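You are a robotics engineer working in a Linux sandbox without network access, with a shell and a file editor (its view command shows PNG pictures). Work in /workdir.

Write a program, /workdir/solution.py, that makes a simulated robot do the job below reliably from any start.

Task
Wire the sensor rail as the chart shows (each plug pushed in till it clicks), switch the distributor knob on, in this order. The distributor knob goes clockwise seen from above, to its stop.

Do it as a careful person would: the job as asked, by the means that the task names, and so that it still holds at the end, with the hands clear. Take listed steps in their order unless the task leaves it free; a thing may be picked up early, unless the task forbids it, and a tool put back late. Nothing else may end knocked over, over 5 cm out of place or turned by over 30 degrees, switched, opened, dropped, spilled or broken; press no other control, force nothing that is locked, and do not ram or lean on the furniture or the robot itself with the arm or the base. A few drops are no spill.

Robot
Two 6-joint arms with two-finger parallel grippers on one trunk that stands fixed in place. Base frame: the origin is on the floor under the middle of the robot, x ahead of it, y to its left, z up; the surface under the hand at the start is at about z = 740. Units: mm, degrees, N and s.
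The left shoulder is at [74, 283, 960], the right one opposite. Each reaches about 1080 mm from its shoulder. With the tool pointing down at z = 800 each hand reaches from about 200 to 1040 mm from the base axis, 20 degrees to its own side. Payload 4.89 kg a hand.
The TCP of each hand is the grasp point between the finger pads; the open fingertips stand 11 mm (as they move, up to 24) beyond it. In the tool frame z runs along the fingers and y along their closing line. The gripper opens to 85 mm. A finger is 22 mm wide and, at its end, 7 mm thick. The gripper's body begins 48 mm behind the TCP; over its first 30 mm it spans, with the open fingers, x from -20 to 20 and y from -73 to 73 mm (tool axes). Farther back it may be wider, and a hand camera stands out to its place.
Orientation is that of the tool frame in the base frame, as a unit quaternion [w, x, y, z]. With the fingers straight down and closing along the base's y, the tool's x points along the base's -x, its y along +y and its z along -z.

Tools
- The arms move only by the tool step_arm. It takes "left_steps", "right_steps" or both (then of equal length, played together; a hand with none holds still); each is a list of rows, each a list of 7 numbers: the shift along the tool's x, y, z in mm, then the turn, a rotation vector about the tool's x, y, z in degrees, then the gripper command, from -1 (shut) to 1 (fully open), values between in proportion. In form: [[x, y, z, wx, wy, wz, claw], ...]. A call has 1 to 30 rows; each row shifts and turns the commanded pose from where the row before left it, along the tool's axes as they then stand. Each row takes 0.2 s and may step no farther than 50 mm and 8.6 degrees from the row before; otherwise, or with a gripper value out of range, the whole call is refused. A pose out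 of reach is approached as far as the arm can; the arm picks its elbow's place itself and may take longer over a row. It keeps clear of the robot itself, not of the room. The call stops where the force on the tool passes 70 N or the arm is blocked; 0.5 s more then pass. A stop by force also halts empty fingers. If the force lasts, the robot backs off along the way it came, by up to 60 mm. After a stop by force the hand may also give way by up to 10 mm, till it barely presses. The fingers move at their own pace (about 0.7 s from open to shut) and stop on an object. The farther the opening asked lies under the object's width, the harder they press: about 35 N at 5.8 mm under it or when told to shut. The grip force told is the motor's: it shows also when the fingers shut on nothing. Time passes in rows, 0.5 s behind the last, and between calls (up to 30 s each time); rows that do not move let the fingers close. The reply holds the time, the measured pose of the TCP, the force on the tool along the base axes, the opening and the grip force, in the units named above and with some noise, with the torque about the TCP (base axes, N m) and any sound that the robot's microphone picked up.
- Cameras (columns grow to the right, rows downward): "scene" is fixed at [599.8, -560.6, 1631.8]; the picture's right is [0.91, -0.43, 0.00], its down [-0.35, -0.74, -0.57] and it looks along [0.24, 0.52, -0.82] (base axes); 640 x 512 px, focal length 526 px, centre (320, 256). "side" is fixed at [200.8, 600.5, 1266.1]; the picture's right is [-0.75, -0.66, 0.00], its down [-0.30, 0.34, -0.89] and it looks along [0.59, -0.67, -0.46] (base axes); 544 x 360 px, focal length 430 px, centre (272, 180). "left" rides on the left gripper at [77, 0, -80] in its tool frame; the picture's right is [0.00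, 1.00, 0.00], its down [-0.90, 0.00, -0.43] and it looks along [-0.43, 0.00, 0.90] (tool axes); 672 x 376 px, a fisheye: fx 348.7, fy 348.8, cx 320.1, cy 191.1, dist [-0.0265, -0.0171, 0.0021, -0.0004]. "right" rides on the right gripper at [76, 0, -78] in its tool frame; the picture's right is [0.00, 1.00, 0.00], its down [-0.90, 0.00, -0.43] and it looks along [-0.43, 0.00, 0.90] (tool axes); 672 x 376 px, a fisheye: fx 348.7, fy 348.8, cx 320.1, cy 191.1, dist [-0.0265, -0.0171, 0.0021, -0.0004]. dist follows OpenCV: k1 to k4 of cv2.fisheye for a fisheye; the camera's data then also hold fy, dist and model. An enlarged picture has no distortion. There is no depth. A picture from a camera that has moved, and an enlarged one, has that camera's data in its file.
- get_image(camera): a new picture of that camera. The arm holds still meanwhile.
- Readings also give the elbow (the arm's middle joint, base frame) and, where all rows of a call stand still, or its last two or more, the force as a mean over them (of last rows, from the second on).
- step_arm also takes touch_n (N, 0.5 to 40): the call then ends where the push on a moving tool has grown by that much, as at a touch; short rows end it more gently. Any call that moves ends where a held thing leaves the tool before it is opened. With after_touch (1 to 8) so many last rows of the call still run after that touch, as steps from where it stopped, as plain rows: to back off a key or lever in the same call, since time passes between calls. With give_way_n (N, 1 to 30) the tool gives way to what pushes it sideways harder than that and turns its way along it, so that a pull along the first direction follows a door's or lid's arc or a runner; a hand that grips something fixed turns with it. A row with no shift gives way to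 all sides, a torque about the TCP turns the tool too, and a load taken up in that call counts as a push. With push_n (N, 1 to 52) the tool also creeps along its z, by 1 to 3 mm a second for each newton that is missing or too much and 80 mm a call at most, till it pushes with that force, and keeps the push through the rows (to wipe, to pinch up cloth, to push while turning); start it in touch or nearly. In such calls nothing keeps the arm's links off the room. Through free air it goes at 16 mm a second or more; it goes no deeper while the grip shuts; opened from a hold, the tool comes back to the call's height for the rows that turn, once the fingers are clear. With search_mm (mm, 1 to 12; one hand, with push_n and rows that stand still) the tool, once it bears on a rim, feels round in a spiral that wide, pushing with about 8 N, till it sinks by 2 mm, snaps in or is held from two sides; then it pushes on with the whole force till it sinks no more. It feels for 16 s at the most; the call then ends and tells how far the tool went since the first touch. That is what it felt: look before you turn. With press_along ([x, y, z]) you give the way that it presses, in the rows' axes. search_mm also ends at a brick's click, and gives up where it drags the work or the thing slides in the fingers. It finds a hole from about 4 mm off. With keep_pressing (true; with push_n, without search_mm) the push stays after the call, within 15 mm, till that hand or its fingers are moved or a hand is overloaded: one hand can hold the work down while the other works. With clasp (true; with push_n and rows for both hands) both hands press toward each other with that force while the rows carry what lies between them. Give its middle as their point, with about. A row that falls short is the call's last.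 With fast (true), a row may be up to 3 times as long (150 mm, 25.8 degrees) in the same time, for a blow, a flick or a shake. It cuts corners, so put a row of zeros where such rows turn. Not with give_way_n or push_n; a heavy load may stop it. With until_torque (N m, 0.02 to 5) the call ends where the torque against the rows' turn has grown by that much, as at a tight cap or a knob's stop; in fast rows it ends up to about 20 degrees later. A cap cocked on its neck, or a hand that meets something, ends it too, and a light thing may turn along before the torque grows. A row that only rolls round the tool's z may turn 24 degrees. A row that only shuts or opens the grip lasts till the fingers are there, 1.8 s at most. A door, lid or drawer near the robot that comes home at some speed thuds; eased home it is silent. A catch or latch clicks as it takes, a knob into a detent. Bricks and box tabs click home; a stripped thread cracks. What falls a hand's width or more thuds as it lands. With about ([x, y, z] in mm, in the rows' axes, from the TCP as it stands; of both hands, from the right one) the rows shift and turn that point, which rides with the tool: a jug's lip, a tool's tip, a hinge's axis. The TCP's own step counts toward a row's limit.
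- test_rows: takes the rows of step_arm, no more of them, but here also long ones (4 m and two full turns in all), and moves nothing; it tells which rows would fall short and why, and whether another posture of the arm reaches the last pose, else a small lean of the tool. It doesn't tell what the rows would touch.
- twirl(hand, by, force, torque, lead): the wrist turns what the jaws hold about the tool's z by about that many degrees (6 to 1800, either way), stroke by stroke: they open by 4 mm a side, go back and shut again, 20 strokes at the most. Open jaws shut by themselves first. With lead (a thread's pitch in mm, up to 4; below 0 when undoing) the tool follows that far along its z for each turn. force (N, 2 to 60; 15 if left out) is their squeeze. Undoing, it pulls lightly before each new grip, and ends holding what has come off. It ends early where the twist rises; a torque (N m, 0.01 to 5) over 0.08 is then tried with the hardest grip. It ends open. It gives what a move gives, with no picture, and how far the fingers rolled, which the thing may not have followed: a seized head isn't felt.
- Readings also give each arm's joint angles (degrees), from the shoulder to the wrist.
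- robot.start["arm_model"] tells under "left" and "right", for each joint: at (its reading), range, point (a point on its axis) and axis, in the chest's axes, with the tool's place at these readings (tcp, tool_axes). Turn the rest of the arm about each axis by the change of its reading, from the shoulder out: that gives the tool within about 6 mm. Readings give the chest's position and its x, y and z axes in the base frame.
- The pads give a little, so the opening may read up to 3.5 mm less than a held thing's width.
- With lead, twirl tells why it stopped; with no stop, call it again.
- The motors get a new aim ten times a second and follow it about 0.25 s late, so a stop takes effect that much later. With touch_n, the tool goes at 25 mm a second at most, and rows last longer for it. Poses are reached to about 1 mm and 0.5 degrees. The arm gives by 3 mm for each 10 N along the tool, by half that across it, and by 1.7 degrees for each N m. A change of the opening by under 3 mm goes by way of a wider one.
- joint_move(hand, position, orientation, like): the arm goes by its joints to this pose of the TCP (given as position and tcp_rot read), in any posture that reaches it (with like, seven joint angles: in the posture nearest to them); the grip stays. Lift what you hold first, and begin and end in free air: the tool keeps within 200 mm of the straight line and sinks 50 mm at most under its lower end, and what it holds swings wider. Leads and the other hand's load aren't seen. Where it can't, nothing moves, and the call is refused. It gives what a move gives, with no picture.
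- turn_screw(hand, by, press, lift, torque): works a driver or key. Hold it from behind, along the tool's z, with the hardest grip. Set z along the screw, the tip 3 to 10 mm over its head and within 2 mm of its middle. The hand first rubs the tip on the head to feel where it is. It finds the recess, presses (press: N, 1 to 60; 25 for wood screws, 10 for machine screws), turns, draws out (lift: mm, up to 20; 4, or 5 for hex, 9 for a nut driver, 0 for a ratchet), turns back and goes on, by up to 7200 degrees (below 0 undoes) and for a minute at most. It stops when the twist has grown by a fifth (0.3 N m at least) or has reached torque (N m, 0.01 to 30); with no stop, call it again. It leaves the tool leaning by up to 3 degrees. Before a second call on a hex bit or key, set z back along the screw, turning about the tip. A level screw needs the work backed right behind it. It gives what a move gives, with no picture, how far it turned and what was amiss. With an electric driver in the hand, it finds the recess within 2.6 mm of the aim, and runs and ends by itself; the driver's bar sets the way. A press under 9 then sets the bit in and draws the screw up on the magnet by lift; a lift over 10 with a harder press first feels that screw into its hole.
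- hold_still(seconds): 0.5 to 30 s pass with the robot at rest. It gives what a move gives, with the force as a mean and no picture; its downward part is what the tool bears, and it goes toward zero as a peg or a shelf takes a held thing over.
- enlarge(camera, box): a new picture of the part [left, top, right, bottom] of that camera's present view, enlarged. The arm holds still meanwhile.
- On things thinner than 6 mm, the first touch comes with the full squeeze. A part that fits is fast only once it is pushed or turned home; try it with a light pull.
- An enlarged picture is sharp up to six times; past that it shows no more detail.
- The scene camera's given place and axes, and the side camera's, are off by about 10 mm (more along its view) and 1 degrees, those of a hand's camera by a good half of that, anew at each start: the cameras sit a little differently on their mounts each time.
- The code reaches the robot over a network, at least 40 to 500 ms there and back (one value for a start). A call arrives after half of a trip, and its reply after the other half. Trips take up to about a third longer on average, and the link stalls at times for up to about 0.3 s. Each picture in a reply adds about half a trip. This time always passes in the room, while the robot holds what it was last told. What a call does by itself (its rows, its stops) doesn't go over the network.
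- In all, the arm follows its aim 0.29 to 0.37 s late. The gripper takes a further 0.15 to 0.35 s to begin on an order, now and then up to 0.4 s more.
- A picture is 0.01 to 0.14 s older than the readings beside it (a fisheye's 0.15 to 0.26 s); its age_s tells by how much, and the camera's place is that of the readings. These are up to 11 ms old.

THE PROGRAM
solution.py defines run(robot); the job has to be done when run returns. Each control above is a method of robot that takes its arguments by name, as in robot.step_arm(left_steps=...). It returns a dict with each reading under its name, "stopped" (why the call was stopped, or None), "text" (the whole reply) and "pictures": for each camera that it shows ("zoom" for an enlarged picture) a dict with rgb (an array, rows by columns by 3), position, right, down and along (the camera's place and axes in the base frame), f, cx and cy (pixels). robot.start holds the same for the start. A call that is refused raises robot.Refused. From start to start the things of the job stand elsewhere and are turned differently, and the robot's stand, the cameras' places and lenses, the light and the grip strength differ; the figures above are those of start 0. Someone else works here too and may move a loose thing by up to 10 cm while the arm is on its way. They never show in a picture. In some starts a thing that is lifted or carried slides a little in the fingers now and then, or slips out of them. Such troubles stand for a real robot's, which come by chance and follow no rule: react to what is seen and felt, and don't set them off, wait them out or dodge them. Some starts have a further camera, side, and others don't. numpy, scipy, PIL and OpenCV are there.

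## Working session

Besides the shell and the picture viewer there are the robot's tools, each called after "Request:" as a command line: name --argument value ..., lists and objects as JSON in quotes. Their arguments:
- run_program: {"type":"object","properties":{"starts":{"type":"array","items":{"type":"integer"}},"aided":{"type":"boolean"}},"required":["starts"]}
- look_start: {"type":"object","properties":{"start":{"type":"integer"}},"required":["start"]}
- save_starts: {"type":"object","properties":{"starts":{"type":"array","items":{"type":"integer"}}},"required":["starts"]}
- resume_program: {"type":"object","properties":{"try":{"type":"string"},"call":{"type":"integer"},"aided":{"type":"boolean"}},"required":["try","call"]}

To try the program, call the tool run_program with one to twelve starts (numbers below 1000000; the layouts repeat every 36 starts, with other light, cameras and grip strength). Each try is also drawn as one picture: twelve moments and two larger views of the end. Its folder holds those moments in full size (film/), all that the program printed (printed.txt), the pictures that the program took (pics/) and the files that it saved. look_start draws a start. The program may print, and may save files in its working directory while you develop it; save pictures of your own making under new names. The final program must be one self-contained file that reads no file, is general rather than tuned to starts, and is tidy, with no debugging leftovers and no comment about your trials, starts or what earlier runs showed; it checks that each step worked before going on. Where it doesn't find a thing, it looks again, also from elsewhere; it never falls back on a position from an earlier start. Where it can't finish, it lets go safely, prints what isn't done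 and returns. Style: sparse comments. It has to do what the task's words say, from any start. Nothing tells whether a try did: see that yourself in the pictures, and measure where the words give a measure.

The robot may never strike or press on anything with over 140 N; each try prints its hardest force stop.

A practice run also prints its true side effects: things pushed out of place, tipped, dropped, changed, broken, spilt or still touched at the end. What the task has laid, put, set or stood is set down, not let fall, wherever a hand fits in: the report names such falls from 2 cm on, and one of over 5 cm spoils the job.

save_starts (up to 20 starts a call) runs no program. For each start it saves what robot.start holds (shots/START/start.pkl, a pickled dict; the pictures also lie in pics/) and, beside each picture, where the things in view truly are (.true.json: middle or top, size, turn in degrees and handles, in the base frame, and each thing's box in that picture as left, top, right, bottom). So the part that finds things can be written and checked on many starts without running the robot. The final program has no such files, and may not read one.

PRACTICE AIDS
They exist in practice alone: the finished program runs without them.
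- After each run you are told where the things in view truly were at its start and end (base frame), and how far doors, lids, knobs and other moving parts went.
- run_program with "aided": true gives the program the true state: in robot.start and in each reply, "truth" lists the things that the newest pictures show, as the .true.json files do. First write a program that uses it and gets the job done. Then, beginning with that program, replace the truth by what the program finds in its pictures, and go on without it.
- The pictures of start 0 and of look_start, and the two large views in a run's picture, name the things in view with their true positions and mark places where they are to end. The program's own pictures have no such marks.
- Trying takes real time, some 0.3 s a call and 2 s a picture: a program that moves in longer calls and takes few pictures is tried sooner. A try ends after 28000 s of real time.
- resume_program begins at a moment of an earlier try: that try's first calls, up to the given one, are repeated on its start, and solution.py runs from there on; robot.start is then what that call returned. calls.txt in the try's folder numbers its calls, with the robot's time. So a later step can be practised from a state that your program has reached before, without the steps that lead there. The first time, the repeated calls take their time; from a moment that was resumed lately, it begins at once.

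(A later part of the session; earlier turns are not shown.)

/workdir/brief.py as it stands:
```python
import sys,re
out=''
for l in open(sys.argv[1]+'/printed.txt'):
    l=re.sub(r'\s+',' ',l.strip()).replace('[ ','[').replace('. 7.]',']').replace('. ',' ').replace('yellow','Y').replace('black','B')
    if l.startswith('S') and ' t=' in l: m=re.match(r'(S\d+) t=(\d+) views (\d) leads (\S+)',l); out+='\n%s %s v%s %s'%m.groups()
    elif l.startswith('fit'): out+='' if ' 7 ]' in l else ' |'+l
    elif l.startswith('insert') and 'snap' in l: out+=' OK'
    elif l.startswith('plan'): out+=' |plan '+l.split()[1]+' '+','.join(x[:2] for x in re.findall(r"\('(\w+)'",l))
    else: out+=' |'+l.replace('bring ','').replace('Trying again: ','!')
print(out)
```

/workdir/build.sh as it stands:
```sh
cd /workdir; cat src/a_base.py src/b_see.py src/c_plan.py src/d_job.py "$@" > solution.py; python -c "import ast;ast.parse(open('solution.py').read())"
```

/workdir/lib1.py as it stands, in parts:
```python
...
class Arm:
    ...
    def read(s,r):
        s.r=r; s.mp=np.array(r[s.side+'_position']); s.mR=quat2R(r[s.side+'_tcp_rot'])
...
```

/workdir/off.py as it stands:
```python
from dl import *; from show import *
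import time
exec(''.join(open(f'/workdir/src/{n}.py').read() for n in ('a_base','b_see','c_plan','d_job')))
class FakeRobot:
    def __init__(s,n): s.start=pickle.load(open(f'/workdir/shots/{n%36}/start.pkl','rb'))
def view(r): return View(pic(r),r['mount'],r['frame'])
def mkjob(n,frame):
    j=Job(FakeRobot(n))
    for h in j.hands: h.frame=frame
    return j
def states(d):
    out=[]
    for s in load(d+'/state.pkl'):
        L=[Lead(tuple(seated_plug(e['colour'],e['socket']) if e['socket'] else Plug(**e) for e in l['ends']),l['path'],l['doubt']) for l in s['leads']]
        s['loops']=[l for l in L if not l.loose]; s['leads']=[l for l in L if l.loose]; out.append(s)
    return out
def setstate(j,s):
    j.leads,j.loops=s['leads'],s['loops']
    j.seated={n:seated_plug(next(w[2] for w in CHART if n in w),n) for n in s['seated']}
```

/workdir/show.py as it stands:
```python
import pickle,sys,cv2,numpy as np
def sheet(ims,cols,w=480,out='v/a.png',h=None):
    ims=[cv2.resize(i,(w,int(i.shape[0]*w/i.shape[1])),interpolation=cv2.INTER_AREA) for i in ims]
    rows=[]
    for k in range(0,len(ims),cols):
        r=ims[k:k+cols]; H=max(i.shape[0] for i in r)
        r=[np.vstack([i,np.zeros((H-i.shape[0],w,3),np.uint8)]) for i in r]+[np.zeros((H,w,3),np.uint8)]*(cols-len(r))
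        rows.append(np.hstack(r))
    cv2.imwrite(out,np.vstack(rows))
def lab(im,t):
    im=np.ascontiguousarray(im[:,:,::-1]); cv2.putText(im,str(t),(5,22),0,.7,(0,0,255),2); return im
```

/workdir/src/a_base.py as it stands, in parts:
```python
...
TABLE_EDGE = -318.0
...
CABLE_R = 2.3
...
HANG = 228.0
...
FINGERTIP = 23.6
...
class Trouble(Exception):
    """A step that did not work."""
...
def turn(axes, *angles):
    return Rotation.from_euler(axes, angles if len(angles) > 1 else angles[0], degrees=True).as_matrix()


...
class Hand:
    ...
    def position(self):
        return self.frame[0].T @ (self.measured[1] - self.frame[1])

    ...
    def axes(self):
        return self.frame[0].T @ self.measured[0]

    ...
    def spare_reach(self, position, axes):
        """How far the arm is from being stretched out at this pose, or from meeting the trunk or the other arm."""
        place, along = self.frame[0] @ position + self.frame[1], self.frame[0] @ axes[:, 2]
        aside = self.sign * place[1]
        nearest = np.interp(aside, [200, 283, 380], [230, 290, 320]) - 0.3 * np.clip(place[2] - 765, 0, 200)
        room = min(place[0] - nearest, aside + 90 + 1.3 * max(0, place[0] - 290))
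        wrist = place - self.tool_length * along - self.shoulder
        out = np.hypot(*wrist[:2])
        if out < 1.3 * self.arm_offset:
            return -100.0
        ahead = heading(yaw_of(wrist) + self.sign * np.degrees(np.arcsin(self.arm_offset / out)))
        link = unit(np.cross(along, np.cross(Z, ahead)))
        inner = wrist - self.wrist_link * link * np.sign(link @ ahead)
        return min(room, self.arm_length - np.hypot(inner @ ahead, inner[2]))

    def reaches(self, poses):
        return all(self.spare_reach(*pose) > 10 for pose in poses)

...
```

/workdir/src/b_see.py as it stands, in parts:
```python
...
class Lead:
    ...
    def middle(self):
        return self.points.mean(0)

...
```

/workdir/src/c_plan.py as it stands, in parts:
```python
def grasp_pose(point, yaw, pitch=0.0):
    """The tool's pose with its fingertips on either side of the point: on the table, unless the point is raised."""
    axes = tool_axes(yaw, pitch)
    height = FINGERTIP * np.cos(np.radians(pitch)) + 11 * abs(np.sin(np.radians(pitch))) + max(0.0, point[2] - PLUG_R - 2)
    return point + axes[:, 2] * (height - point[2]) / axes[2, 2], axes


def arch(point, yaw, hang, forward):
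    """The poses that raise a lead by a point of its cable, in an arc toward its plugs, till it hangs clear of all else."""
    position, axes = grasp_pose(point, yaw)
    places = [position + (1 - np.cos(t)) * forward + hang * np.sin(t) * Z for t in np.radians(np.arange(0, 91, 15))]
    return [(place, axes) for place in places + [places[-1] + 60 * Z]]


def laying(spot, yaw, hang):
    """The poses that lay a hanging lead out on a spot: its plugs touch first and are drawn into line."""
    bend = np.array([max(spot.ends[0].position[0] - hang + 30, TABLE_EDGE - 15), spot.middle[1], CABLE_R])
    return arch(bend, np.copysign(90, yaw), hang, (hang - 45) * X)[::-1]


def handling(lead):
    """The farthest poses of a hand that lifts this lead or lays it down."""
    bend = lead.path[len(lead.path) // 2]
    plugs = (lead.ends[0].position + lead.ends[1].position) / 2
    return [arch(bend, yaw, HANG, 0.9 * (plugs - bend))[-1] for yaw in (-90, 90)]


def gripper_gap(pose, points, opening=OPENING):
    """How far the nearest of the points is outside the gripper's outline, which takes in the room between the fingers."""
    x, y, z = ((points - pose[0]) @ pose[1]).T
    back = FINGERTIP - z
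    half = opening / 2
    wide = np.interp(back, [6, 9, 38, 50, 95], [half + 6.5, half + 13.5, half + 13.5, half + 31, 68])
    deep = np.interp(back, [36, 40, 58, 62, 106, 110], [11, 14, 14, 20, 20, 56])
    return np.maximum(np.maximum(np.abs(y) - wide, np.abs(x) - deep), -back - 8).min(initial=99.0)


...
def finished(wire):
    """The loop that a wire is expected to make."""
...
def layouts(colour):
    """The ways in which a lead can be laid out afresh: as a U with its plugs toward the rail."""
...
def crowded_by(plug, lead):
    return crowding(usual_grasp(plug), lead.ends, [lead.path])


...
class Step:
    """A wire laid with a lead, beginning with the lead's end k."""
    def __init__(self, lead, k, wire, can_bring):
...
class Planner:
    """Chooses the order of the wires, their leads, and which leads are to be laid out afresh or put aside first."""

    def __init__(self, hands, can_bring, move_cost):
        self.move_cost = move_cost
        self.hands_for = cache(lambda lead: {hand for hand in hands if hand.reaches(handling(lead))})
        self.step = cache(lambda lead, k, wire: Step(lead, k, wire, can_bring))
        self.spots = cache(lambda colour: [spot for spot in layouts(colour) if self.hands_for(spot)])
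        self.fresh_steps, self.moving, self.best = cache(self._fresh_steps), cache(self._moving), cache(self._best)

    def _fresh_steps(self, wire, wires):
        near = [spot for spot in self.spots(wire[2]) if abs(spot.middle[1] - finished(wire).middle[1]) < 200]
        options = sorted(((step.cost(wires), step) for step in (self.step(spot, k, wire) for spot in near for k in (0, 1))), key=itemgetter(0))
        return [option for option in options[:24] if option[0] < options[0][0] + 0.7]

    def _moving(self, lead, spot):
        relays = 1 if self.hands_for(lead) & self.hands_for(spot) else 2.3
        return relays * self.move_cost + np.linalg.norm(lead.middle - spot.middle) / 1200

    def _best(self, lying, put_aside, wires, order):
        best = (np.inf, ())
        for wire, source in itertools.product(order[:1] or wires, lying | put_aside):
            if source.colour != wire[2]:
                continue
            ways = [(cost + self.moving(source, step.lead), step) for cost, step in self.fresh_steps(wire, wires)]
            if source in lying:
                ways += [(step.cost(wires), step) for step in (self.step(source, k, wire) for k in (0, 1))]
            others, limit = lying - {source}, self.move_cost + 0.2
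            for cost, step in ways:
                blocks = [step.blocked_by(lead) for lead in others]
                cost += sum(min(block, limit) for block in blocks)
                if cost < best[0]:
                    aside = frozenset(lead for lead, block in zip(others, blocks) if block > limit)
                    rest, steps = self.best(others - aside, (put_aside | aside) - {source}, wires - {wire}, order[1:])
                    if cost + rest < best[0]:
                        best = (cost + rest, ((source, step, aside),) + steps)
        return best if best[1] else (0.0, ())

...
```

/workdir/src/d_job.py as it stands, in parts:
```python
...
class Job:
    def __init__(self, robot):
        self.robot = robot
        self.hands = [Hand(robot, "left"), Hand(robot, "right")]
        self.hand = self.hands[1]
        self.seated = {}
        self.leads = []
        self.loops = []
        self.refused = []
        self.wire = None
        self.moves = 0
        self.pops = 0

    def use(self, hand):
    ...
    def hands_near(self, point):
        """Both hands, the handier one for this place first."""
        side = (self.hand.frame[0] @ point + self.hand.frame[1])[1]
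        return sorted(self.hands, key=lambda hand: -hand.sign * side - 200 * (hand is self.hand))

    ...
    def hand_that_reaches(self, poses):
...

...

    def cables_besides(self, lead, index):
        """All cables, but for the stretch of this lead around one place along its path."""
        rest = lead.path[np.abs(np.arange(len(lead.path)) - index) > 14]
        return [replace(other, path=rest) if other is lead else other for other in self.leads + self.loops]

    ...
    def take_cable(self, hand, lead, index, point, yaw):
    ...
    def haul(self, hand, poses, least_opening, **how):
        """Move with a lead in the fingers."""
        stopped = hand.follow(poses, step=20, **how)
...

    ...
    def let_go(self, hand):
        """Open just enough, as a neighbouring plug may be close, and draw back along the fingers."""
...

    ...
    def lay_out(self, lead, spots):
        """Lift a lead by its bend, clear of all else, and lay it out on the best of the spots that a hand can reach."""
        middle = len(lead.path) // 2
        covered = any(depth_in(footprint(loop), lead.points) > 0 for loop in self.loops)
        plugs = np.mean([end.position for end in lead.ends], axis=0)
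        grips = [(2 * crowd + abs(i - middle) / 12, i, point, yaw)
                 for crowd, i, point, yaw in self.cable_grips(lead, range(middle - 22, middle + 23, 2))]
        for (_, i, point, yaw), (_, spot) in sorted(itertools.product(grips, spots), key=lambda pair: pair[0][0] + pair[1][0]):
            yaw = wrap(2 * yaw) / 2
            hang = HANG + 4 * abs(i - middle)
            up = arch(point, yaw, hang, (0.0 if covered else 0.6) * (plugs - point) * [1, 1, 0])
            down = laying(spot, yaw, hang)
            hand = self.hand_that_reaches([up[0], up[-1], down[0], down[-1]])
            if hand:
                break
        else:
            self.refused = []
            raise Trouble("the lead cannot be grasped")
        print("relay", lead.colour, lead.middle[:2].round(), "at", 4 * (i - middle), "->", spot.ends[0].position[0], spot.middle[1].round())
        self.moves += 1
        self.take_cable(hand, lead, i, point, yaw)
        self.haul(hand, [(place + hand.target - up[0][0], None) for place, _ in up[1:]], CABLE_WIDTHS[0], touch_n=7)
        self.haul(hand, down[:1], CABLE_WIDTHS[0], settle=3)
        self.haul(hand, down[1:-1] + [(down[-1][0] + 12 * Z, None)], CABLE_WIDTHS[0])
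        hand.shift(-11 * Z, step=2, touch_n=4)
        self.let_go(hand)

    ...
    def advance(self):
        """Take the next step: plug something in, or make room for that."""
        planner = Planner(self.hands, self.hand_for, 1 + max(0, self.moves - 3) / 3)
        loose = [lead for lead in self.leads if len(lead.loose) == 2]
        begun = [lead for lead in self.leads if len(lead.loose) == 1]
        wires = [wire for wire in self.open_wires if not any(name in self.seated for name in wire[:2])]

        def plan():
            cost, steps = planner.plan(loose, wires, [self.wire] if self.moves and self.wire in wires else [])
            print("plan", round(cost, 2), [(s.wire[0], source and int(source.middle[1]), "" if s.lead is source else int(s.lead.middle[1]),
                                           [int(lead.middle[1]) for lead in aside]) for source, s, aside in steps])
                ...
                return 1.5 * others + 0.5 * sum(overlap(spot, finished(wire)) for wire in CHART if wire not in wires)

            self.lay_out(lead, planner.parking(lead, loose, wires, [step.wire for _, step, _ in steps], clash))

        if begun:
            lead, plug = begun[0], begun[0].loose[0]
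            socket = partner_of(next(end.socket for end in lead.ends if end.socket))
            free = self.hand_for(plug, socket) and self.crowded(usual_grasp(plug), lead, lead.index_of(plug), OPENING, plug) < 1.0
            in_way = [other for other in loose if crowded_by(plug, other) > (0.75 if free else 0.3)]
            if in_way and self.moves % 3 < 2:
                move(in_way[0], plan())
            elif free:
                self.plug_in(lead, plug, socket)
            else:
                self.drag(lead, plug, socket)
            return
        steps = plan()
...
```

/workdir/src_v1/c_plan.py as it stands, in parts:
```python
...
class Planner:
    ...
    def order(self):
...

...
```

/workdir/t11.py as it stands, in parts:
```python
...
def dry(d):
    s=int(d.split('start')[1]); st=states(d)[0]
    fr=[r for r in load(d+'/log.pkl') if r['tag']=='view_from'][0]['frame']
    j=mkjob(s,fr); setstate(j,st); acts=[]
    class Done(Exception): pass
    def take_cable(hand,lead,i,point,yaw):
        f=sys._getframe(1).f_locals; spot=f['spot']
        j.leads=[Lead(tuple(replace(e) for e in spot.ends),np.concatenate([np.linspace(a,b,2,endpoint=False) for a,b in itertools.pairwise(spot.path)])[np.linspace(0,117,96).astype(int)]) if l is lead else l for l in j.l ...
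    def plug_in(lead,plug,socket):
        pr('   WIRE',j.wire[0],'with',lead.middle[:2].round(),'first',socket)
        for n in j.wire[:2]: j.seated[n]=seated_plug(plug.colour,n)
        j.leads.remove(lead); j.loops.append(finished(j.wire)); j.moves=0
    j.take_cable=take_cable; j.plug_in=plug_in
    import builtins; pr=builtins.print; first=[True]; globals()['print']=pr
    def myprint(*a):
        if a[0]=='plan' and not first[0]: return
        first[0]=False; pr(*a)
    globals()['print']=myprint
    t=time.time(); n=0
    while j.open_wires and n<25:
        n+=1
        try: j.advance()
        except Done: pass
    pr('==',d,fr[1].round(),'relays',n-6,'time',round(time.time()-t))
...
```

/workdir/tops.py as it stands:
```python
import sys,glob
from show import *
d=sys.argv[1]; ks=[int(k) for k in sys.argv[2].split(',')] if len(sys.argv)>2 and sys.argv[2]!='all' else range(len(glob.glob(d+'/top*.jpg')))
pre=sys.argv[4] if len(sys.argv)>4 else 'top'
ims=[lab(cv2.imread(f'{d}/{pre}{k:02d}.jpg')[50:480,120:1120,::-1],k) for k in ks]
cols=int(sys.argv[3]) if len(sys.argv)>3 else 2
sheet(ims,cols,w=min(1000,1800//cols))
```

View /workdir/v/a.png

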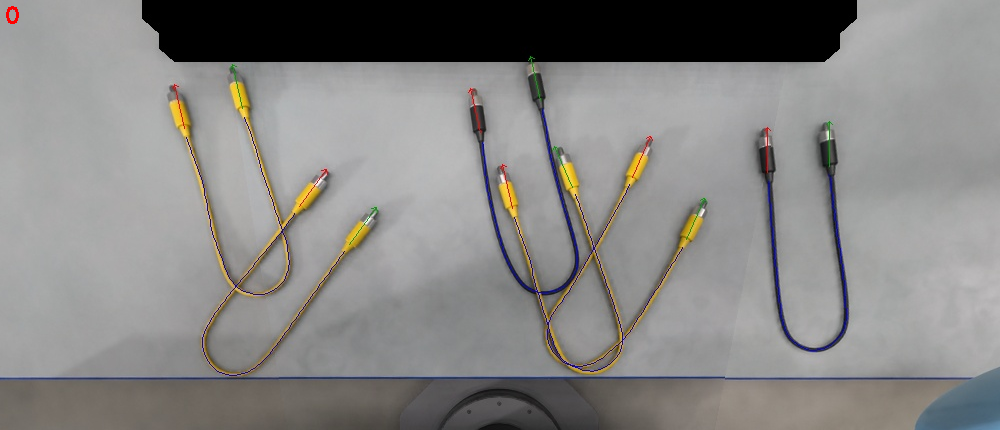

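```bash
cd /workdir; python - <<'E'
p='src/c_plan.py'; s=open(p).read()
s=s.replace('''def handling(lead):
    """The farthest poses of a hand that lifts this lead or lays it down."""
    bend = lead.path[len(lead.path) // 2]
    plugs = (lead.ends[0].position + lead.ends[1].position) / 2
    return [arch(bend, yaw, HANG, 0.9 * (plugs - bend))[-1] for yaw in (-90, 90)]
''','''def lifting(lead):
    """The nearest and the farthest poses of a hand that lifts a lead by its bend or near that."""
    bend = lead.path[len(lead.path) // 2]
    forward = (lead.ends[0].position + lead.ends[1].position) / 2 - bend
    return [arch(bend + 0.1 * forward, yaw, HANG, 0.6 * forward)[end] for yaw in (-90, 90) for end in (0, -1)]
''')
s=s.replace('''    def __init__(self, hands, can_bring, move_cost):
        self.move_cost = move_cost
        self.hands_for = cache(lambda lead: {hand for hand in hands if hand.reaches(handling(lead))})
        self.step = cache(lambda lead, k, wire: Step(lead, k, wire, can_bring))
        self.spots = cache(lambda colour: [spot for spot in layouts(colour) if self.hands_for(spot)])
''','''    def __init__(self, hands, can_bring, can_lift, move_cost):
        self.move_cost = move_cost
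        self.lifters = cache(lambda lead: {hand for hand in hands if can_lift(lead) and hand.reaches(lifting(lead))})
        self.layers = cache(lambda spot: {hand for hand in hands if hand.reaches(laying(spot, 90, HANG)[::7] + laying(spot, -90, HANG)[::7])})
        self.step = cache(lambda lead, k, wire: Step(lead, k, wire, can_bring))
        self.spots = cache(lambda colour: [spot for spot in layouts(colour) if self.layers(spot)])
''')
s=s.replace('''        relays = 1 if self.hands_for(lead) & self.hands_for(spot) else 2.3
''','''        relays = 1 if self.lifters(lead) & self.layers(spot) else 2.3 if self.lifters(lead) else 50
''')
s=s.replace('''            others, limit = lying - {source}, self.move_cost + 0.2
            for cost, step in ways:
                blocks = [step.blocked_by(lead) for lead in others]
                cost += sum(min(block, limit) for block in blocks)
                if cost < best[0]:
                    aside = frozenset(lead for lead, block in zip(others, blocks) if block > limit)
                    rest, steps = self.best(others - aside, (put_aside | aside) - {source}, wires - {wire}, order[1:])
''','''            limits = {lead: self.move_cost + 0.2 if self.lifters(lead) else np.inf for lead in lying - {source}}
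            for cost, step in ways:
                cost += sum(min(step.blocked_by(lead), limit) for lead, limit in limits.items())
                if cost < best[0]:
                    aside = frozenset(lead for lead, limit in limits.items() if step.blocked_by(lead) > limit)
                    rest, steps = self.best(lying - aside - {source}, (put_aside | aside) - {source}, wires - {wire}, order[1:])
''')
s=s.replace('''        near = [spot for spot in self.spots(wire[2]) if abs(spot.middle[1] - finished(wire).middle[1]) < 200]''','''        near = [spot for spot in self.spots(wire[2]) if abs(spot.middle[1] - finished(wire).middle[1]) < 200]''')
open(p,'w').write(s)
p='src/d_job.py'; s=open(p).read()
s=s.replace('''        self.refused = []
        self.wire = None
''','''        self.refused = []
        self.left_lying = []
        self.wire = None
''')
s=s.replace('''            self.refused = []
            raise Trouble("the lead cannot be grasped")''','''            self.refused = []
            self.left_lying.append(lead.middle)
            raise Trouble("the lead cannot be lifted")''')
s=s.replace('''        self.moves = 0
        self.let_go(hand)
''','''        self.moves, self.left_lying = 0, []
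        self.let_go(hand)
''')
s=s.replace('''    def cables_besides(''','''    def can_lift(self, lead):
        return all(np.linalg.norm(lead.middle - place) > 8 for place in self.left_lying)

    def cables_besides(''')
s=s.replace("Planner(self.hands, self.hand_for, 1 +","Planner(self.hands, self.hand_for, self.can_lift, 1 +")
s=s.replace("if crowded_by(plug, other) > (0.75 if free else 0.3)]","if planner.lifters(other) and crowded_by(plug, other) > (0.75 if free else 0.3)]")
open(p,'w').write(s)
E
sed -i 's/        except Done: pass/        except Done: pass\n        except Trouble as e: pr("!!",e)/' t11.py
ls runs; for d in runs/011_start*; do python t11.py $d > /tmp/$(basename $d).txt 2>&1 & done; wait; cat /tmp/011_start*.txt; nproc
```

```text
003_start0
004_start0
005_start0
006_start0
007_start0
008_start0
008_start1
008_start18
008_start26
009_start0
009_start26
010_start0
011_start0
011_start18
011_start2
011_start26
012_start0
012_start26
013_start18
plan 7.45 [('PART', -122, '', [-107]), ('STOP', 143, '', []), ('LIFT', 16, 20, []), ('CLAMP', 381, 300, []), ('EJECT', -293, -39, []), ('TOOL', -107, -299, [])]
relay yellow [-250. -108.] at 0 -> -90.0 -400.0
plan 6.16 [('PART', -122, '', []), ('STOP', 143, '', []), ('LIFT', 16, 20, []), ('CLAMP', 381, 300, []), ('EJECT', -293, -39, []), ('TOOL', -399, -299, [])]
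   WIRE PART with [-165. -123.] first PART
plan 5.97 [('STOP', 143, '', []), ('LIFT', 16, 20, []), ('CLAMP', 381, 300, []), ('EJECT', -293, -39, []), ('TOOL', -399, -299, [])]
   WIRE STOP with [-211.  144.] first PORT 1
plan 5.81 [('LIFT', 16, 20, []), ('CLAMP', 381, 300, []), ('EJECT', -293, -39, []), ('TOOL', -399, -299, [])]
relay black [-211.   17.] at 0 -> -90.0 20.0
plan 4.78 [('LIFT', 20, '', []), ('CLAMP', 381, 300, []), ('EJECT', -293, -39, []), ('TOOL', -399, -299, [])]
   WIRE LIFT with [-190.   21.] first PORT 5
plan 4.66 [('EJECT', -293, -39, []), ('TOOL', -399, -299, []), ('CLAMP', 381, 300, [])]
relay black [-155. -294.] at 0 -> -135.0 -40.0
plan 3.44 [('EJECT', -39, '', []), ('TOOL', -399, -299, []), ('CLAMP', 381, 300, [])]
   WIRE EJECT with [-235.  -39.] first EJECT
plan 2.74 [('TOOL', -399, -299, []), ('CLAMP', 381, 300, [])]
relay yellow [-190. -399.] at 0 -> -90.0 -300.0
plan 1.65 [('TOOL', -299, '', []), ('CLAMP', 381, 300, [])]
   WIRE TOOL with [-190. -299.] first PORT 6
plan 1.35 [('CLAMP', 381, 300, [])]
relay yellow [-120.  382.] at 0 -> -90.0 300.0
plan 0.27 [('CLAMP', 300, '', [])]
   WIRE CLAMP with [-190.  301.] first PORT 2
== runs/011_start0 [840. -50. 740.] relays 5 time 52
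plan 13.18 [('CLAMP', 215, '', [266]), ('STOP', -63, 20, [-25]), ('LIFT', -25, 20, []), ('PART', -123, '', []), ('EJECT', -306, '', []), ('TOOL', 266, -79, [])]
relay yellow [-123.  266.] at 8 -> -90.0 40.0
plan 13.11 [('CLAMP', 215, '', []), ('STOP', 40, 20, [-63, -25]), ('LIFT', -25, 20, []), ('PART', -123, '', []), ('EJECT', -306, '', []), ('TOOL', -63, -79, [])]
   WIRE CLAMP with [-218.  215.] first PORT 2
plan 12.65 [('STOP', 40, 20, [-63, -25]), ('LIFT', -25, 20, []), ('PART', -123, '', []), ('EJECT', -306, '', []), ('TOOL', -63, -79, [])]
!! the lead cannot be lifted
plan 14.55 [('LIFT', -25, '', [-63, 40]), ('STOP', -123, '', []), ('PART', -63, -139, []), ('EJECT', -306, '', []), ('TOOL', 40, -79, [])]
relay yellow [-190.   41.] at 0 -> -90.0 200.0
plan 14.68 [('LIFT', -25, '', [-63]), ('STOP', 200, 20, []), ('PART', -123, '', []), ('EJECT', -306, '', []), ('TOOL', -63, -79, [])]
!! the lead cannot be lifted
plan 15.27 [('LIFT', -25, '', []), ('PART', -123, -179, []), ('STOP', -63, '', [200]), ('EJECT', -306, '', []), ('TOOL', 200, -79, [])]
   WIRE LIFT with [-122.  -26.] first LIFT
plan 10.96 [('PART', -123, -179, []), ('STOP', -63, '', [200]), ('EJECT', -306, '', []), ('TOOL', 200, -79, [])]
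!! the lead cannot be lifted
plan 13.0 [('PART', -123, '', []), ('STOP', -63, '', [200]), ('EJECT', -306, '', []), ('TOOL', 200, -79, [])]
   WIRE PART with [-204. -124.] first PART
plan 9.78 [('STOP', -63, '', [200]), ('EJECT', -306, '', []), ('TOOL', 200, -79, [])]
!! the lead cannot be lifted
plan 12.28 [('TOOL', -63, '', []), ('EJECT', -306, '', []), ('STOP', 200, '', [])]
   WIRE TOOL with [-201.  -64.] first TOOL
plan 10.35 [('EJECT', -306, '', []), ('STOP', 200, '', [])]
   WIRE EJECT with [-176. -307.] first PORT 4
plan 4.95 [('STOP', 200, '', [])]
   WIRE STOP with [-190.  201.] first STOP
== runs/011_start18 [540.   0. 739.] relays 6 time 38
plan 5.92 [('TOOL', -208, '', []), ('PART', 11, -39, []), ('EJECT', 77, 20, []), ('STOP', 195, '', []), ('LIFT', -347, 40, []), ('CLAMP', 286, '', [])]
   WIRE TOOL with [-210. -208.] first TOOL
plan 5.01 [('PART', 11, -39, []), ('EJECT', 77, 20, []), ('STOP', 195, '', []), ('LIFT', -347, 40, []), ('CLAMP', 286, '', [])]
relay yellow [-232.   12.] at 0 -> -135.0 -40.0
plan 3.97 [('PART', -39, '', []), ('EJECT', 77, 20, []), ('STOP', 195, '', []), ('CLAMP', 286, '', []), ('LIFT', -347, 40, [])]
   WIRE PART with [-235.  -39.] first PART
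plan 3.69 [('EJECT', 77, 20, []), ('STOP', 195, '', []), ('CLAMP', 286, '', []), ('LIFT', -347, 40, [])]
relay black [-118.   78.] at 0 -> -90.0 20.0
plan 2.63 [('EJECT', 20, '', []), ('STOP', 195, '', []), ('LIFT', -347, 40, []), ('CLAMP', 286, '', [])]
   WIRE EJECT with [-190.   21.] first EJECT
plan 2.4 [('STOP', 195, '', []), ('CLAMP', 286, '', []), ('LIFT', -347, 40, [])]
   WIRE STOP with [-110.  195.] first STOP
plan 2.34 [('CLAMP', 286, '', []), ('LIFT', -347, 40, [])]
   WIRE CLAMP with [-172.  287.] first PORT 2
plan 2.07 [('LIFT', -347, 40, [])]
relay black [ -98. -348.] at 0 -> -135.0 40.0
plan 0.73 [('LIFT', 40, '', [])]
   WIRE LIFT with [-235.   41.] first LIFT
== runs/011_start2 [840.  -0. 740.] relays 3 time 49
plan 4.72 [('PART', -205, '', []), ('TOOL', -46, '', []), ('EJECT', 94, 20, []), ('CLAMP', 157, '', []), ('LIFT', -377, 60, []), ('STOP', 270, '', [])]
   WIRE PART with [-124. -206.] first PART
plan 4.66 [('TOOL', -46, '', []), ('EJECT', 94, 20, []), ('CLAMP', 157, '', []), ('LIFT', -377, 60, []), ('STOP', 270, '', [])]
   WIRE TOOL with [-208.  -47.] first TOOL
plan 3.69 [('EJECT', 94, 20, []), ('CLAMP', 157, '', []), ('LIFT', -377, 60, []), ('STOP', 270, '', [])]
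relay black [-128.   95.] at 8 -> -90.0 20.0
plan 2.62 [('EJECT', 20, '', []), ('CLAMP', 157, '', []), ('LIFT', -377, 60, []), ('STOP', 270, '', [])]
   WIRE EJECT with [-190.   21.] first EJECT
plan 2.39 [('CLAMP', 157, '', []), ('LIFT', -377, 60, []), ('STOP', 270, '', [])]
   WIRE CLAMP with [-111.  158.] first CLAMP
plan 2.28 [('LIFT', -377, 60, []), ('STOP', 270, '', [])]
relay black [ -66. -378.] at 0 -> -135.0 60.0
plan 0.89 [('LIFT', 60, '', []), ('STOP', 270, '', [])]
   WIRE LIFT with [-235.   61.] first LIFT
plan 0.33 [('STOP', 270, '', [])]
   WIRE STOP with [-221.  270.] first PORT 1
== runs/011_start26 [ 890. -150.  741.] relays 2 time 43
2
```

```bash
cd /workdir; python - <<'E'
p='src/a_base.py'; s=open(p).read()
a=s.index("        place, along = self.frame[0] @ position + self.frame[1], self.frame[0] @ axes[:, 2]")
b=s.index("        out = np.hypot(*wrist[:2])")
s=s[:a]+'''        place, along = self.frame[0] @ position + self.frame[1], self.frame[0] @ axes[:, 2]
        x, y, z = place - self.tool_length * (along + Z)
        nearest = np.interp(self.sign * y, [200, 283, 380], [230, 290, 320]) - 0.3 * np.clip(z - 765, 0, 200)
        room = min(x - nearest, self.sign * place[1] + 90 + 1.3 * max(0, place[0] - 290))
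        wrist = place - self.tool_length * along - self.shoulder
'''+s[b:]
open(p,'w').write(s)
p='src/c_plan.py'; s=open(p).read()
a=s.index("def laying("); b=s.index("def gripper_gap")
s=s[:a]+'''def laying(hand, spot, yaw, hang):
    """The poses that lay a hanging lead out on a spot, its plugs touching first, or None if the hand cannot reach them."""
    bend = np.array([max(spot.ends[0].position[0] - hang + 30, TABLE_EDGE - 15), spot.middle[1], CABLE_R])
    upright = arch(bend, np.copysign(90, yaw), hang, (hang - 45) * X)[::-1]
    for lean in (0, 15, 28):
        tilt = turn("y", lean)
        poses = [(place + FINGERTIP * (tilt @ Z - Z) + lean / 6 * Z, tilt @ axes) for place, axes in upright]
        if hand.reaches([poses[0], poses[-1]]):
            return poses
    return None


def can_raise(hand, lead):
    middle = len(lead.path) // 2
    forward = 0.6 * ((lead.ends[0].position + lead.ends[1].position) / 2 - lead.path[middle])
    within = hand.reaches(arch(lead.path[middle], yaw, HANG, forward)[-1] for yaw in (-90, 90))
    return within and any(hand.reaches([grasp_pose(lead.path[middle + i], 90)]) for i in (0, -20, 20))


'''+s[b:]
s=s.replace("can_lift(lead) and hand.reaches(lifting(lead))})","can_lift(lead) and can_raise(hand, lead)})")
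s=s.replace("if hand.reaches(laying(spot, 90, HANG)[::7] + laying(spot, -90, HANG)[::7])})","if laying(hand, spot, 90, HANG)})")
open(p,'w').write(s)
p='src/d_job.py'; s=open(p).read()
s=s.replace('''            down = laying(spot, yaw, hang)
            hand = self.hand_that_reaches([up[0], up[-1], down[0], down[-1]])
            if hand:
                break
''','''            hands = (hand for hand in self.hands_near((point + spot.middle) / 2) if hand.reaches([up[0], up[-1]]))
            hand = next((hand for hand in hands if laying(hand, spot, yaw, hang)), None)
            if hand:
                break
''')
s=s.replace('''        self.moves += 1
        self.take_cable(hand, lead, i, point, yaw)
        self.haul(hand, [(place''','''        self.moves += 1
        down = laying(hand, spot, yaw, hang)
        self.take_cable(hand, lead, i, point, yaw)
        self.haul(hand, [(place''')
open(p,'w').write(s)
E
python t11.py runs/011_start18 > /tmp/a.txt 2>&1 & python t11.py runs/011_start26 | grep -v ^plan; wait; cat /tmp/a.txt
```

```text
   WIRE PART with [-124. -206.] first PART
   WIRE TOOL with [-208.  -47.] first TOOL
relay black [-128.   95.] at 8 -> -90.0 20.0
   WIRE EJECT with [-190.   21.] first EJECT
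   WIRE CLAMP with [-111.  158.] first CLAMP
relay black [ -66. -378.] at 0 -> -135.0 60.0
   WIRE LIFT with [-235.   61.] first LIFT
   WIRE STOP with [-221.  270.] first PORT 1
== runs/011_start26 [ 890. -150.  741.] relays 2 time 26
plan 8.03 [('STOP', 215, 140, []), ('LIFT', -25, '', [-63]), ('CLAMP', 266, 300, []), ('PART', -123, '', []), ('EJECT', -306, -39, []), ('TOOL', -63, -299, [])]
relay yellow [-218.  215.] at 80 -> -135.0 360.0
plan 6.56 [('STOP', 266, '', []), ('LIFT', -25, '', [-63]), ('PART', -123, '', []), ('CLAMP', 360, '', []), ('EJECT', -306, -39, []), ('TOOL', -63, -299, [])]
   WIRE STOP with [-123.  266.] first PORT 1
plan 6.36 [('LIFT', -25, '', [-63]), ('PART', -123, '', []), ('CLAMP', 360, '', []), ('EJECT', -306, -39, []), ('TOOL', -63, -299, [])]
relay yellow [-201.  -64.] at 80 -> -90.0 -400.0
plan 5.73 [('LIFT', -25, '', []), ('CLAMP', 360, '', []), ('PART', -123, '', []), ('EJECT', -306, -39, []), ('TOOL', -399, '', [])]
   WIRE LIFT with [-122.  -26.] first LIFT
plan 5.06 [('PART', -123, '', []), ('CLAMP', 360, '', []), ('EJECT', -306, -39, []), ('TOOL', -399, '', [])]
   WIRE PART with [-204. -124.] first PART
plan 4.84 [('CLAMP', 360, '', []), ('EJECT', -306, -39, []), ('TOOL', -399, '', [])]
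   WIRE CLAMP with [-235.  361.] first PORT 2
plan 4.0 [('EJECT', -306, -39, []), ('TOOL', -399, '', [])]
relay black [-176. -307.] at -80 -> -135.0 -40.0
plan 2.77 [('EJECT', -39, '', []), ('TOOL', -399, '', [])]
   WIRE EJECT with [-235.  -39.] first EJECT
plan 2.07 [('TOOL', -399, '', [])]
   WIRE TOOL with [-190. -399.] first PORT 6
== runs/011_start18 [540.   0. 739.] relays 3 time 36
```

```bash
cd /workdir; ./build.sh src/dev.py
```

```text
(no output)
```

Request:
run_program --starts '[0,18]' --aided true

```text
start 0: the program ran to its end; ended at 1304 s after 474 calls; force stops 0; side effects: none; picture: runs/014_start0/film.png
truly, at the start (base frame, mm): yellow lead middle [594.0, 86.0, 743.0]; yellow plug middle [701.0, 141.0, 747.0], turned -74.0 degrees; yellow plug middle [718.0, 84.0, 747.0], turned 92.0 degrees; yellow lead middle [645.0, -193.0, 744.0]; yellow plug middle [720.0, -102.0, 747.0], turned 125.0 degrees; yellow plug middle [765.0, -150.0, 747.0], turned 120.0 degrees; black lead middle [594.0, -36.0, 745.0]; black plug middle [704.0, 6.0, 747.0], turned -64.0 degrees; black plug middle [704.0, -57.0, 748.0], turned 107.0 degrees; black lead middle [649.0, -347.0, 743.0]; black plug middle [763.0, -306.0, 747.0], turned 74.0 degrees; black plug middle [769.0, -368.0, 747.0], turned -67.0 degrees; yellow lead middle [691.0, 352.0, 743.0]; yellow plug middle [804.0, 307.0, 747.0], turned 32.0 degrees; yellow plug middle [767.0, 257.0, 747.0], turned -109.0 degrees; yellow lead middle [554.0, -163.0, 743.0]
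truly, at the end (base frame, mm): yellow lead middle [710.0, 117.0, 762.0]; yellow plug middle [823.0, 180.0, 785.0], turned -89.0 degrees; yellow plug middle [823.0, 55.0, 785.0], turned 69.0 degrees; yellow lead middle [710.0, -216.0, 762.0]; yellow plug middle [823.0, -155.0, 785.0], turned -87.0 degrees; yellow plug middle [823.0, -280.0, 785.0], turned 89.0 degrees; black lead middle [715.0, 27.0, 765.0]; black plug middle [823.0, -65.0, 784.0], turned -103.0 degrees; black plug middle [823.0, 120.0, 785.0], turned 90.0 degrees; black lead middle [714.0, -127.0, 767.0]; black plug middle [822.0, -34.0, 785.0], turned -90.0 degrees; black plug middle [823.0, -220.0, 785.0], turned -79.0 degrees; yellow lead middle [718.0, 131.0, 769.0]; yellow plug middle [823.0, 240.0, 785.0], turned -89.0 degrees; yellow plug middle [823.0, 25.0, 785.0], turned 75.0 degrees; yellow lead middle [722.0, -220.0, 770.0]
 [-32.2  38.2   5.2] -5 0 0.56
  insert LIFT [ 9.2  0.2 -1.3] heard: snap
S9 t=574 views 1 leads 3/3 doubt [4, -1, 0]
plan 4.67 [('EJECT', -294, -39, []), ('TOOL', -408, -299, []), ('CLAMP', 381, 300, [])]
relay black [-156. -295.] at 0 -> -135.0 -40.0
S10 t=632 views 1 leads 3/3 doubt [10, -1, -1]
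plan 4.45 [('EJECT', -42, -39, []), ('TOOL', -406, -299, []), ('CLAMP', 382, 300, [])]
relay black [-227.  -43.] at 0 -> -135.0 -40.0
S11 t=688 views 1 leads 3/3 doubt [13, -1, -1]
plan 4.38 [('EJECT', -36, '', []), ('TOOL', -405, -299, []), ('CLAMP', 383, 300, [])]
plug black [-146.  -88.    7.] 0 -> EJECT
  fit [-144.6  -88.6    7. ] 2 0 0.5
  insert EJECT [10.   0.3 -0.3] heard: snap
S12 t=743 views 1 leads 3/3 doubt [15, -2, -1]
plug black [-96. -34.   7.] 24 -> PORT 4
  fit [-98.4 -31.2   7. ] 31 0 0.34
  insert PORT 4 [9.7 0.2 0.4] heard: snap
S13 t=792 views 1 leads 2/2 doubt [-1, -1]
plan 2.74 [('TOOL', -406, -299, []), ('CLAMP', 384, 300, [])]
relay yellow [-179. -406.] at 0 -> -90.0 -300.0
S14 t=846 views 1 leads 2/2 doubt [2, -1]
plan 2.66 [('TOOL', -290, -299, []), ('CLAMP', 383, 300, [])]
relay yellow [-183. -291.] at 0 -> -90.0 -300.0
S15 t=898 views 1 leads 2/2 doubt [4, -1]
plan 1.87 [('TOOL', -302, '', []), ('CLAMP', 382, 300, [])]
plug yellow [ -98. -264.    7.] -12 -> PORT 6
  fit [ -98.8 -263.5    7. ] -6 0 0.82
  insert PORT 6 [10.1  0.3 -0. ] heard: snap
S16 t=951 views 1 leads 2/2 doubt [6, -1]
plug yellow [ -96. -323.    7.] -60 -> TOOL
  fit [ -98.1 -320.7    7. ] -60 0 0.8
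  insert TOOL [9.8 0.2 0.1] heard: snap
S17 t=999 views 1 leads 1/1 doubt [-1]
plan 1.35 [('CLAMP', 382, 300, [])]
relay yellow [-121.  383.] at 0 -> -90.0 300.0
S18 t=1054 views 1 leads 1/1 doubt [2]
plan 1.27 [('CLAMP', 294, 300, [])]
relay yellow [-179.  294.] at 0 -> -90.0 300.0
S19 t=1106 views 1 leads 1/1 doubt [5]
plan 1.27 [('CLAMP', 299, 300, [])]
relay yellow [-180.  300.] at 0 -> -90.0 300.0
S20 t=1157 views 1 leads 1/1 doubt [-1]
plan 1.0 [('CLAMP', 300, '', [])]
plug yellow [-98. 251.   7.] 0 -> PORT 2
  fit [-101.4  250.2    7. ] -1 0 0.82
  insert PORT 2 [9.5 0.2 0.2] heard: snap
S21 t=1209 views 1 leads 1/1 doubt [0]
plug yellow [-99. 344.   7.] 60 -> CLAMP
  fit [-102.7  344.     7. ] 65 0 0.76
  insert CLAMP [8.2 0.2 0.3] heard: snap
S22 t=1253 views 1 leads 0/0 doubt []
feel PORT 5
knob 3 -55.74530947698817 apheard: click 13.5 stopped in row 5 (left hand): the torque grew by the amount asked; the commanded pose is now the measured one
lamp 0.44 1.5

start 18: the program ran to its end; ended at 1174 s after 499 calls; force stops 0; side effects: io lead a on the floor; io lead b on the floor; picture: runs/014_start18/film.png
truly, at the start (base frame, mm): yellow lead middle [295.0, 235.0, 743.0]; yellow plug middle [406.0, 187.0, 747.0], turned 127.0 degrees; yellow plug middle [368.0, 138.0, 747.0], turned 45.0 degrees; yellow lead middle [304.0, -75.0, 747.0]; yellow plug middle [407.0, -8.0, 747.0], turned 110.0 degrees; yellow plug middle [426.0, -68.0, 747.0], turned -145.0 degrees; black lead middle [384.0, -34.0, 743.0]; black plug middle [483.0, 22.0, 747.0], turned -82.0 degrees; black plug middle [515.0, -37.0, 747.0], turned -77.0 degrees; black lead middle [329.0, -312.0, 743.0]; black plug middle [443.0, -267.0, 747.0], turned 76.0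 degrees; black plug middle [450.0, -328.0, 747.0], turned -65.0 degrees; yellow lead middle [383.0, 256.0, 744.0]; yellow plug middle [488.0, 318.0, 747.0], turned 107.0 degrees; yellow plug middle [505.0, 259.0, 747.0], turned 106.0 degrees; yellow lead middle [304.0, -106.0, 743.0]
truly, at the end (base frame, mm): yellow lead middle [200.0, 373.0, 646.0]; yellow plug middle [323.0, 326.0, 747.0], turned 70.0 degrees; yellow plug middle [200.0, 378.0, 450.0], turned 82.0 degrees; yellow lead middle [82.0, -385.0, 3.0]; yellow plug middle [195.0, -293.0, 7.0], turned 92.0 degrees; yellow plug middle [187.0, -490.0, 7.0], turned 19.0 degrees; black lead middle [384.0, -34.0, 743.0]; black plug middle [483.0, 22.0, 747.0], turned -81.0 degrees; black plug middle [514.0, -37.0, 747.0], turned -77.0 degrees; black lead middle [330.0, -313.0, 743.0]; black plug middle [443.0, -267.0, 747.0], turned -78.0 degrees; black plug middle [451.0, -330.0, 747.0], turned 96.0 degrees; yellow lead middle [409.0, 168.0, 763.0]; yellow plug middle [523.0, 230.0, 785.0], turned -87.0 degrees; yellow plug middle [523.0, 105.0, 785.0], turned 88.0 degrees; yellow lead middle [306.0, -106.0, 743.0]
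79, '', []), ('LIFT', -304, 40, [])]
plug yellow [-46. 147.   7.] 0 -> PORT 2
Trying again: the plug is not where it was.
S15 t=899 views 4 leads 5/5 doubt [0, 2, -1, 9, 24]
plan 27.78 [('CLAMP', 212, '', []), ('LIFT', -26, '', []), ('PART', -125, '', []), ('EJECT', -307, '', []), ('TOOL', 179, '', [])]
plug yellow [ -8. 295.   7.] 12 -> CLAMP
Trying again: the plug cannot be grasped.
S16 t=932 views 4 leads 5/5 doubt [0, 2, -1, 11, 29]
plan 27.97 [('CLAMP', 210, '', []), ('LIFT', -24, '', []), ('PART', -123, '', []), ('EJECT', -305, '', []), ('TOOL', 179, '', [])]
plug yellow [ -8. 293.   7.] 12 -> CLAMP
Trying again: the plug cannot be grasped.
S17 t=965 views 4 leads 5/5 doubt [0, 3, -1, 12, 24]
plan 27.9 [('CLAMP', 210, '', []), ('PART', -123, '', []), ('EJECT', -24, '', []), ('TOOL', 178, '', []), ('LIFT', -306, 40, [])]
plug yellow [ -8. 293.   7.] 12 -> CLAMP
Trying again: the plug cannot be grasped.
S18 t=1002 views 4 leads 5/5 doubt [0, 2, -1, 10, 36]
plan 13.55 [('CLAMP', 210, '', []), ('LIFT', -24, '', []), ('PART', -123, '', []), ('EJECT', -305, '', []), ('TOOL', 328, '', [])]
plug yellow [ -8. 293.   7.] 12 -> CLAMP
Trying again: the plug cannot be grasped.
S19 t=1037 views 4 leads 5/5 doubt [0, 3, -1, 11, 31]
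plan 27.91 [('CLAMP', 210, '', []), ('PART', -123, '', []), ('EJECT', -24, '', []), ('TOOL', 179, '', []), ('LIFT', -306, 40, [])]
plug yellow [ -8. 293.   7.] 12 -> CLAMP
Trying again: the plug cannot be grasped.
S20 t=1075 views 4 leads 5/5 doubt [0, 2, -1, 12, 28]
plan 27.95 [('CLAMP', 210, '', []), ('PART', -123, '', []), ('EJECT', -24, '', []), ('TOOL', 180, '', []), ('LIFT', -306, 40, [])]
plug yellow [ -8. 293.   7.] 12 -> CLAMP
Trying again: the plug cannot be grasped.
S21 t=1113 views 4 leads 5/5 doubt [0, 3, -1, 10, 35]
plan 25.56 [('CLAMP', 181, '', []), ('PART', -123, '', []), ('EJECT', -24, '', []), ('TOOL', 210, '', []), ('LIFT', -305, 40, [])]
plug yellow [-39. 117.   7.] 0 -> PORT 2
Trying again: the plug is not where it was.
S22 t=1157 views 4 leads 5/5 doubt [0, 2, -1, 12, 33]
plan 28.18 [('CLAMP', 209, '', []), ('PART', -123, '', []), ('EJECT', -24, '', []), ('TOOL', 178, '', []), ('LIFT', -306, 40, [])]
plug yellow [ -8. 293.   7.] 12 -> CLAMP
Trying again: the plug cannot be grasped.
Giving up: the wiring could not be finished. Not done: the lead from CLAMP to PORT 2, the lead from LIFT to PORT 5, the lead from EJECT to PORT 4, the lead from PART to PORT 8, the lead from TOOL to PORT 6, switching the distributor on.
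```

```bash
cd /workdir; python brief.py runs/014_start0; python brief.py runs/014_start18 | head -12; python tops.py runs/014_start18 0,1,2,3,4,5 2 raw
```

```text
S0 70 v1 6/6 |plan 7.45 PA,ST,LI,EJ,TO,CL |relay Y [-251 -108.] at 0 -> -90.0 -400.0
S1 141 v1 6/6 |plan 7.12 PA,ST,LI,EJ,TO,CL |relay Y [-162 -124.] at 0 -> -90.0 -140.0
S2 202 v1 6/6 |plan 6.07 PA,EJ,CL,LI,TO,ST |plug Y [-96 -97] 0 -> PORT 8 OK
S3 257 v1 6/6 |plug Y [-67 -205] -24 -> PART OK
S4 306 v1 5/5 |plan 5.98 ST,LI,EJ,TO,CL |plug Y [-120 136] 12 -> PORT 1 OK
S5 360 v1 5/5 |plug Y [-246 371] 108 -> STOP OK
S6 419 v1 4/4 |plan 5.82 LI,EJ,TO,CL |relay B [-211 16.] at 0 -> -90.0 20.0
S7 474 v1 4/4 |plan 4.82 LI,EJ,TO,CL |plug B [-94 -16] 0 -> PORT 5 OK
S8 524 v1 4/4 |plug B [-32 38] 0 -> LIFT |fit [-32.2 38.2 5.2] -5 0 0.56 OK
S9 574 v1 3/3 |plan 4.67 EJ,TO,CL |relay B [-156 -295.] at 0 -> -135.0 -40.0
S10 632 v1 3/3 |plan 4.45 EJ,TO,CL |relay B [-227 -43.] at 0 -> -135.0 -40.0
S11 688 v1 3/3 |plan 4.38 EJ,TO,CL |plug B [-146 -88] 0 -> EJECT OK
S12 743 v1 3/3 |plug B [-96 -34] 24 -> PORT 4 OK
S13 792 v1 2/2 |plan 2.74 TO,CL |relay Y [-179 -406.] at 0 -> -90.0 -300.0
S14 846 v1 2/2 |plan 2.66 TO,CL |relay Y [-183 -291.] at 0 -> -90.0 -300.0
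S15 898 v1 2/2 |plan 1.87 TO,CL |plug Y [-98 -264] -12 -> PORT 6 OK
S16 951 v1 2/2 |plug Y [-96 -323] -60 -> TOOL OK
S17 999 v1 1/1 |plan 1.35 CL |relay Y [-121 383.] at 0 -> -90.0 300.0
S18 1054 v1 1/1 |plan 1.27 CL |relay Y [-179 294.] at 0 -> -90.0 300.0
S19 1106 v1 1/1 |plan 1.27 CL |relay Y [-180 300.] at 0 -> -90.0 300.0
S20 1157 v1 1/1 |plan 1.0 CL |plug Y [-98 251] 0 -> PORT 2 OK
S21 1209 v1 1/1 |plug Y [-99 344] 60 -> CLAMP OK
S22 1253 v1 0/0 |feel PORT 5 |knob 3 -55.74530947698817 apheard: click 13.5 stopped in row 5 (left hand): the torque grew by the amount asked; the commanded pose is now the measured one |lamp 0.44 1.5

S0 62 v1 6/6 |plan 8.0 ST,LI,CL,PA,EJ,TO |relay Y [-219 214.] at 80 -> -135.0 360.0
S1 144 v3 6/6 |plan 8.06 ST,LI,CL,PA,EJ,TO |relay Y [-125 263.] at 0 -> -90.0 140.0
S2 229 v4 5/6 |plan 4.55 ST,CL,LI,PA,EJ |plug Y [-96 187] 0 -> STOP OK
S3 305 v4 5/6 |plug Y [-97 73] -36 -> PORT 1 OK
S4 375 v4 4/5 |plan 4.39 CL,LI,PA,EJ |relay Y [-202 -63.] at 80 -> -135.0 80.0
S5 456 v4 5/5 |plan 7.14 CL,LI,PA,EJ,TO |!the lead cannot be lifted.
S6 497 v4 5/5 |plan 15.7 CL,LI,PA,EJ,TO |relay Y [-101 210.] at -88 -> -135.0 300.0 |!the cable is not where it was.
S7 532 v3 6/5 |plan 8.21 CL,LI,PA,EJ,TO |!the lead cannot be lifted.
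S8 571 v4 5/5 |plan 15.67 CL,LI,PA,EJ,TO |relay Y [-102 211.] at -40 -> -135.0 300.0 |!the cable is not where it was.
S9 613 v3 5/5 |plan 7.08 CL,LI,PA,EJ,TO |relay Y [-190 144.] at -72 -> -90.0 -420.0 |!a cable lies in the fingers' way.
S10 653 v4 5/5 |plan 16.55 CL,LI,PA,EJ,TO |relay Y [-102 210.] at -80 -> -135.0 300.0 |!the cable is not where it was.
```

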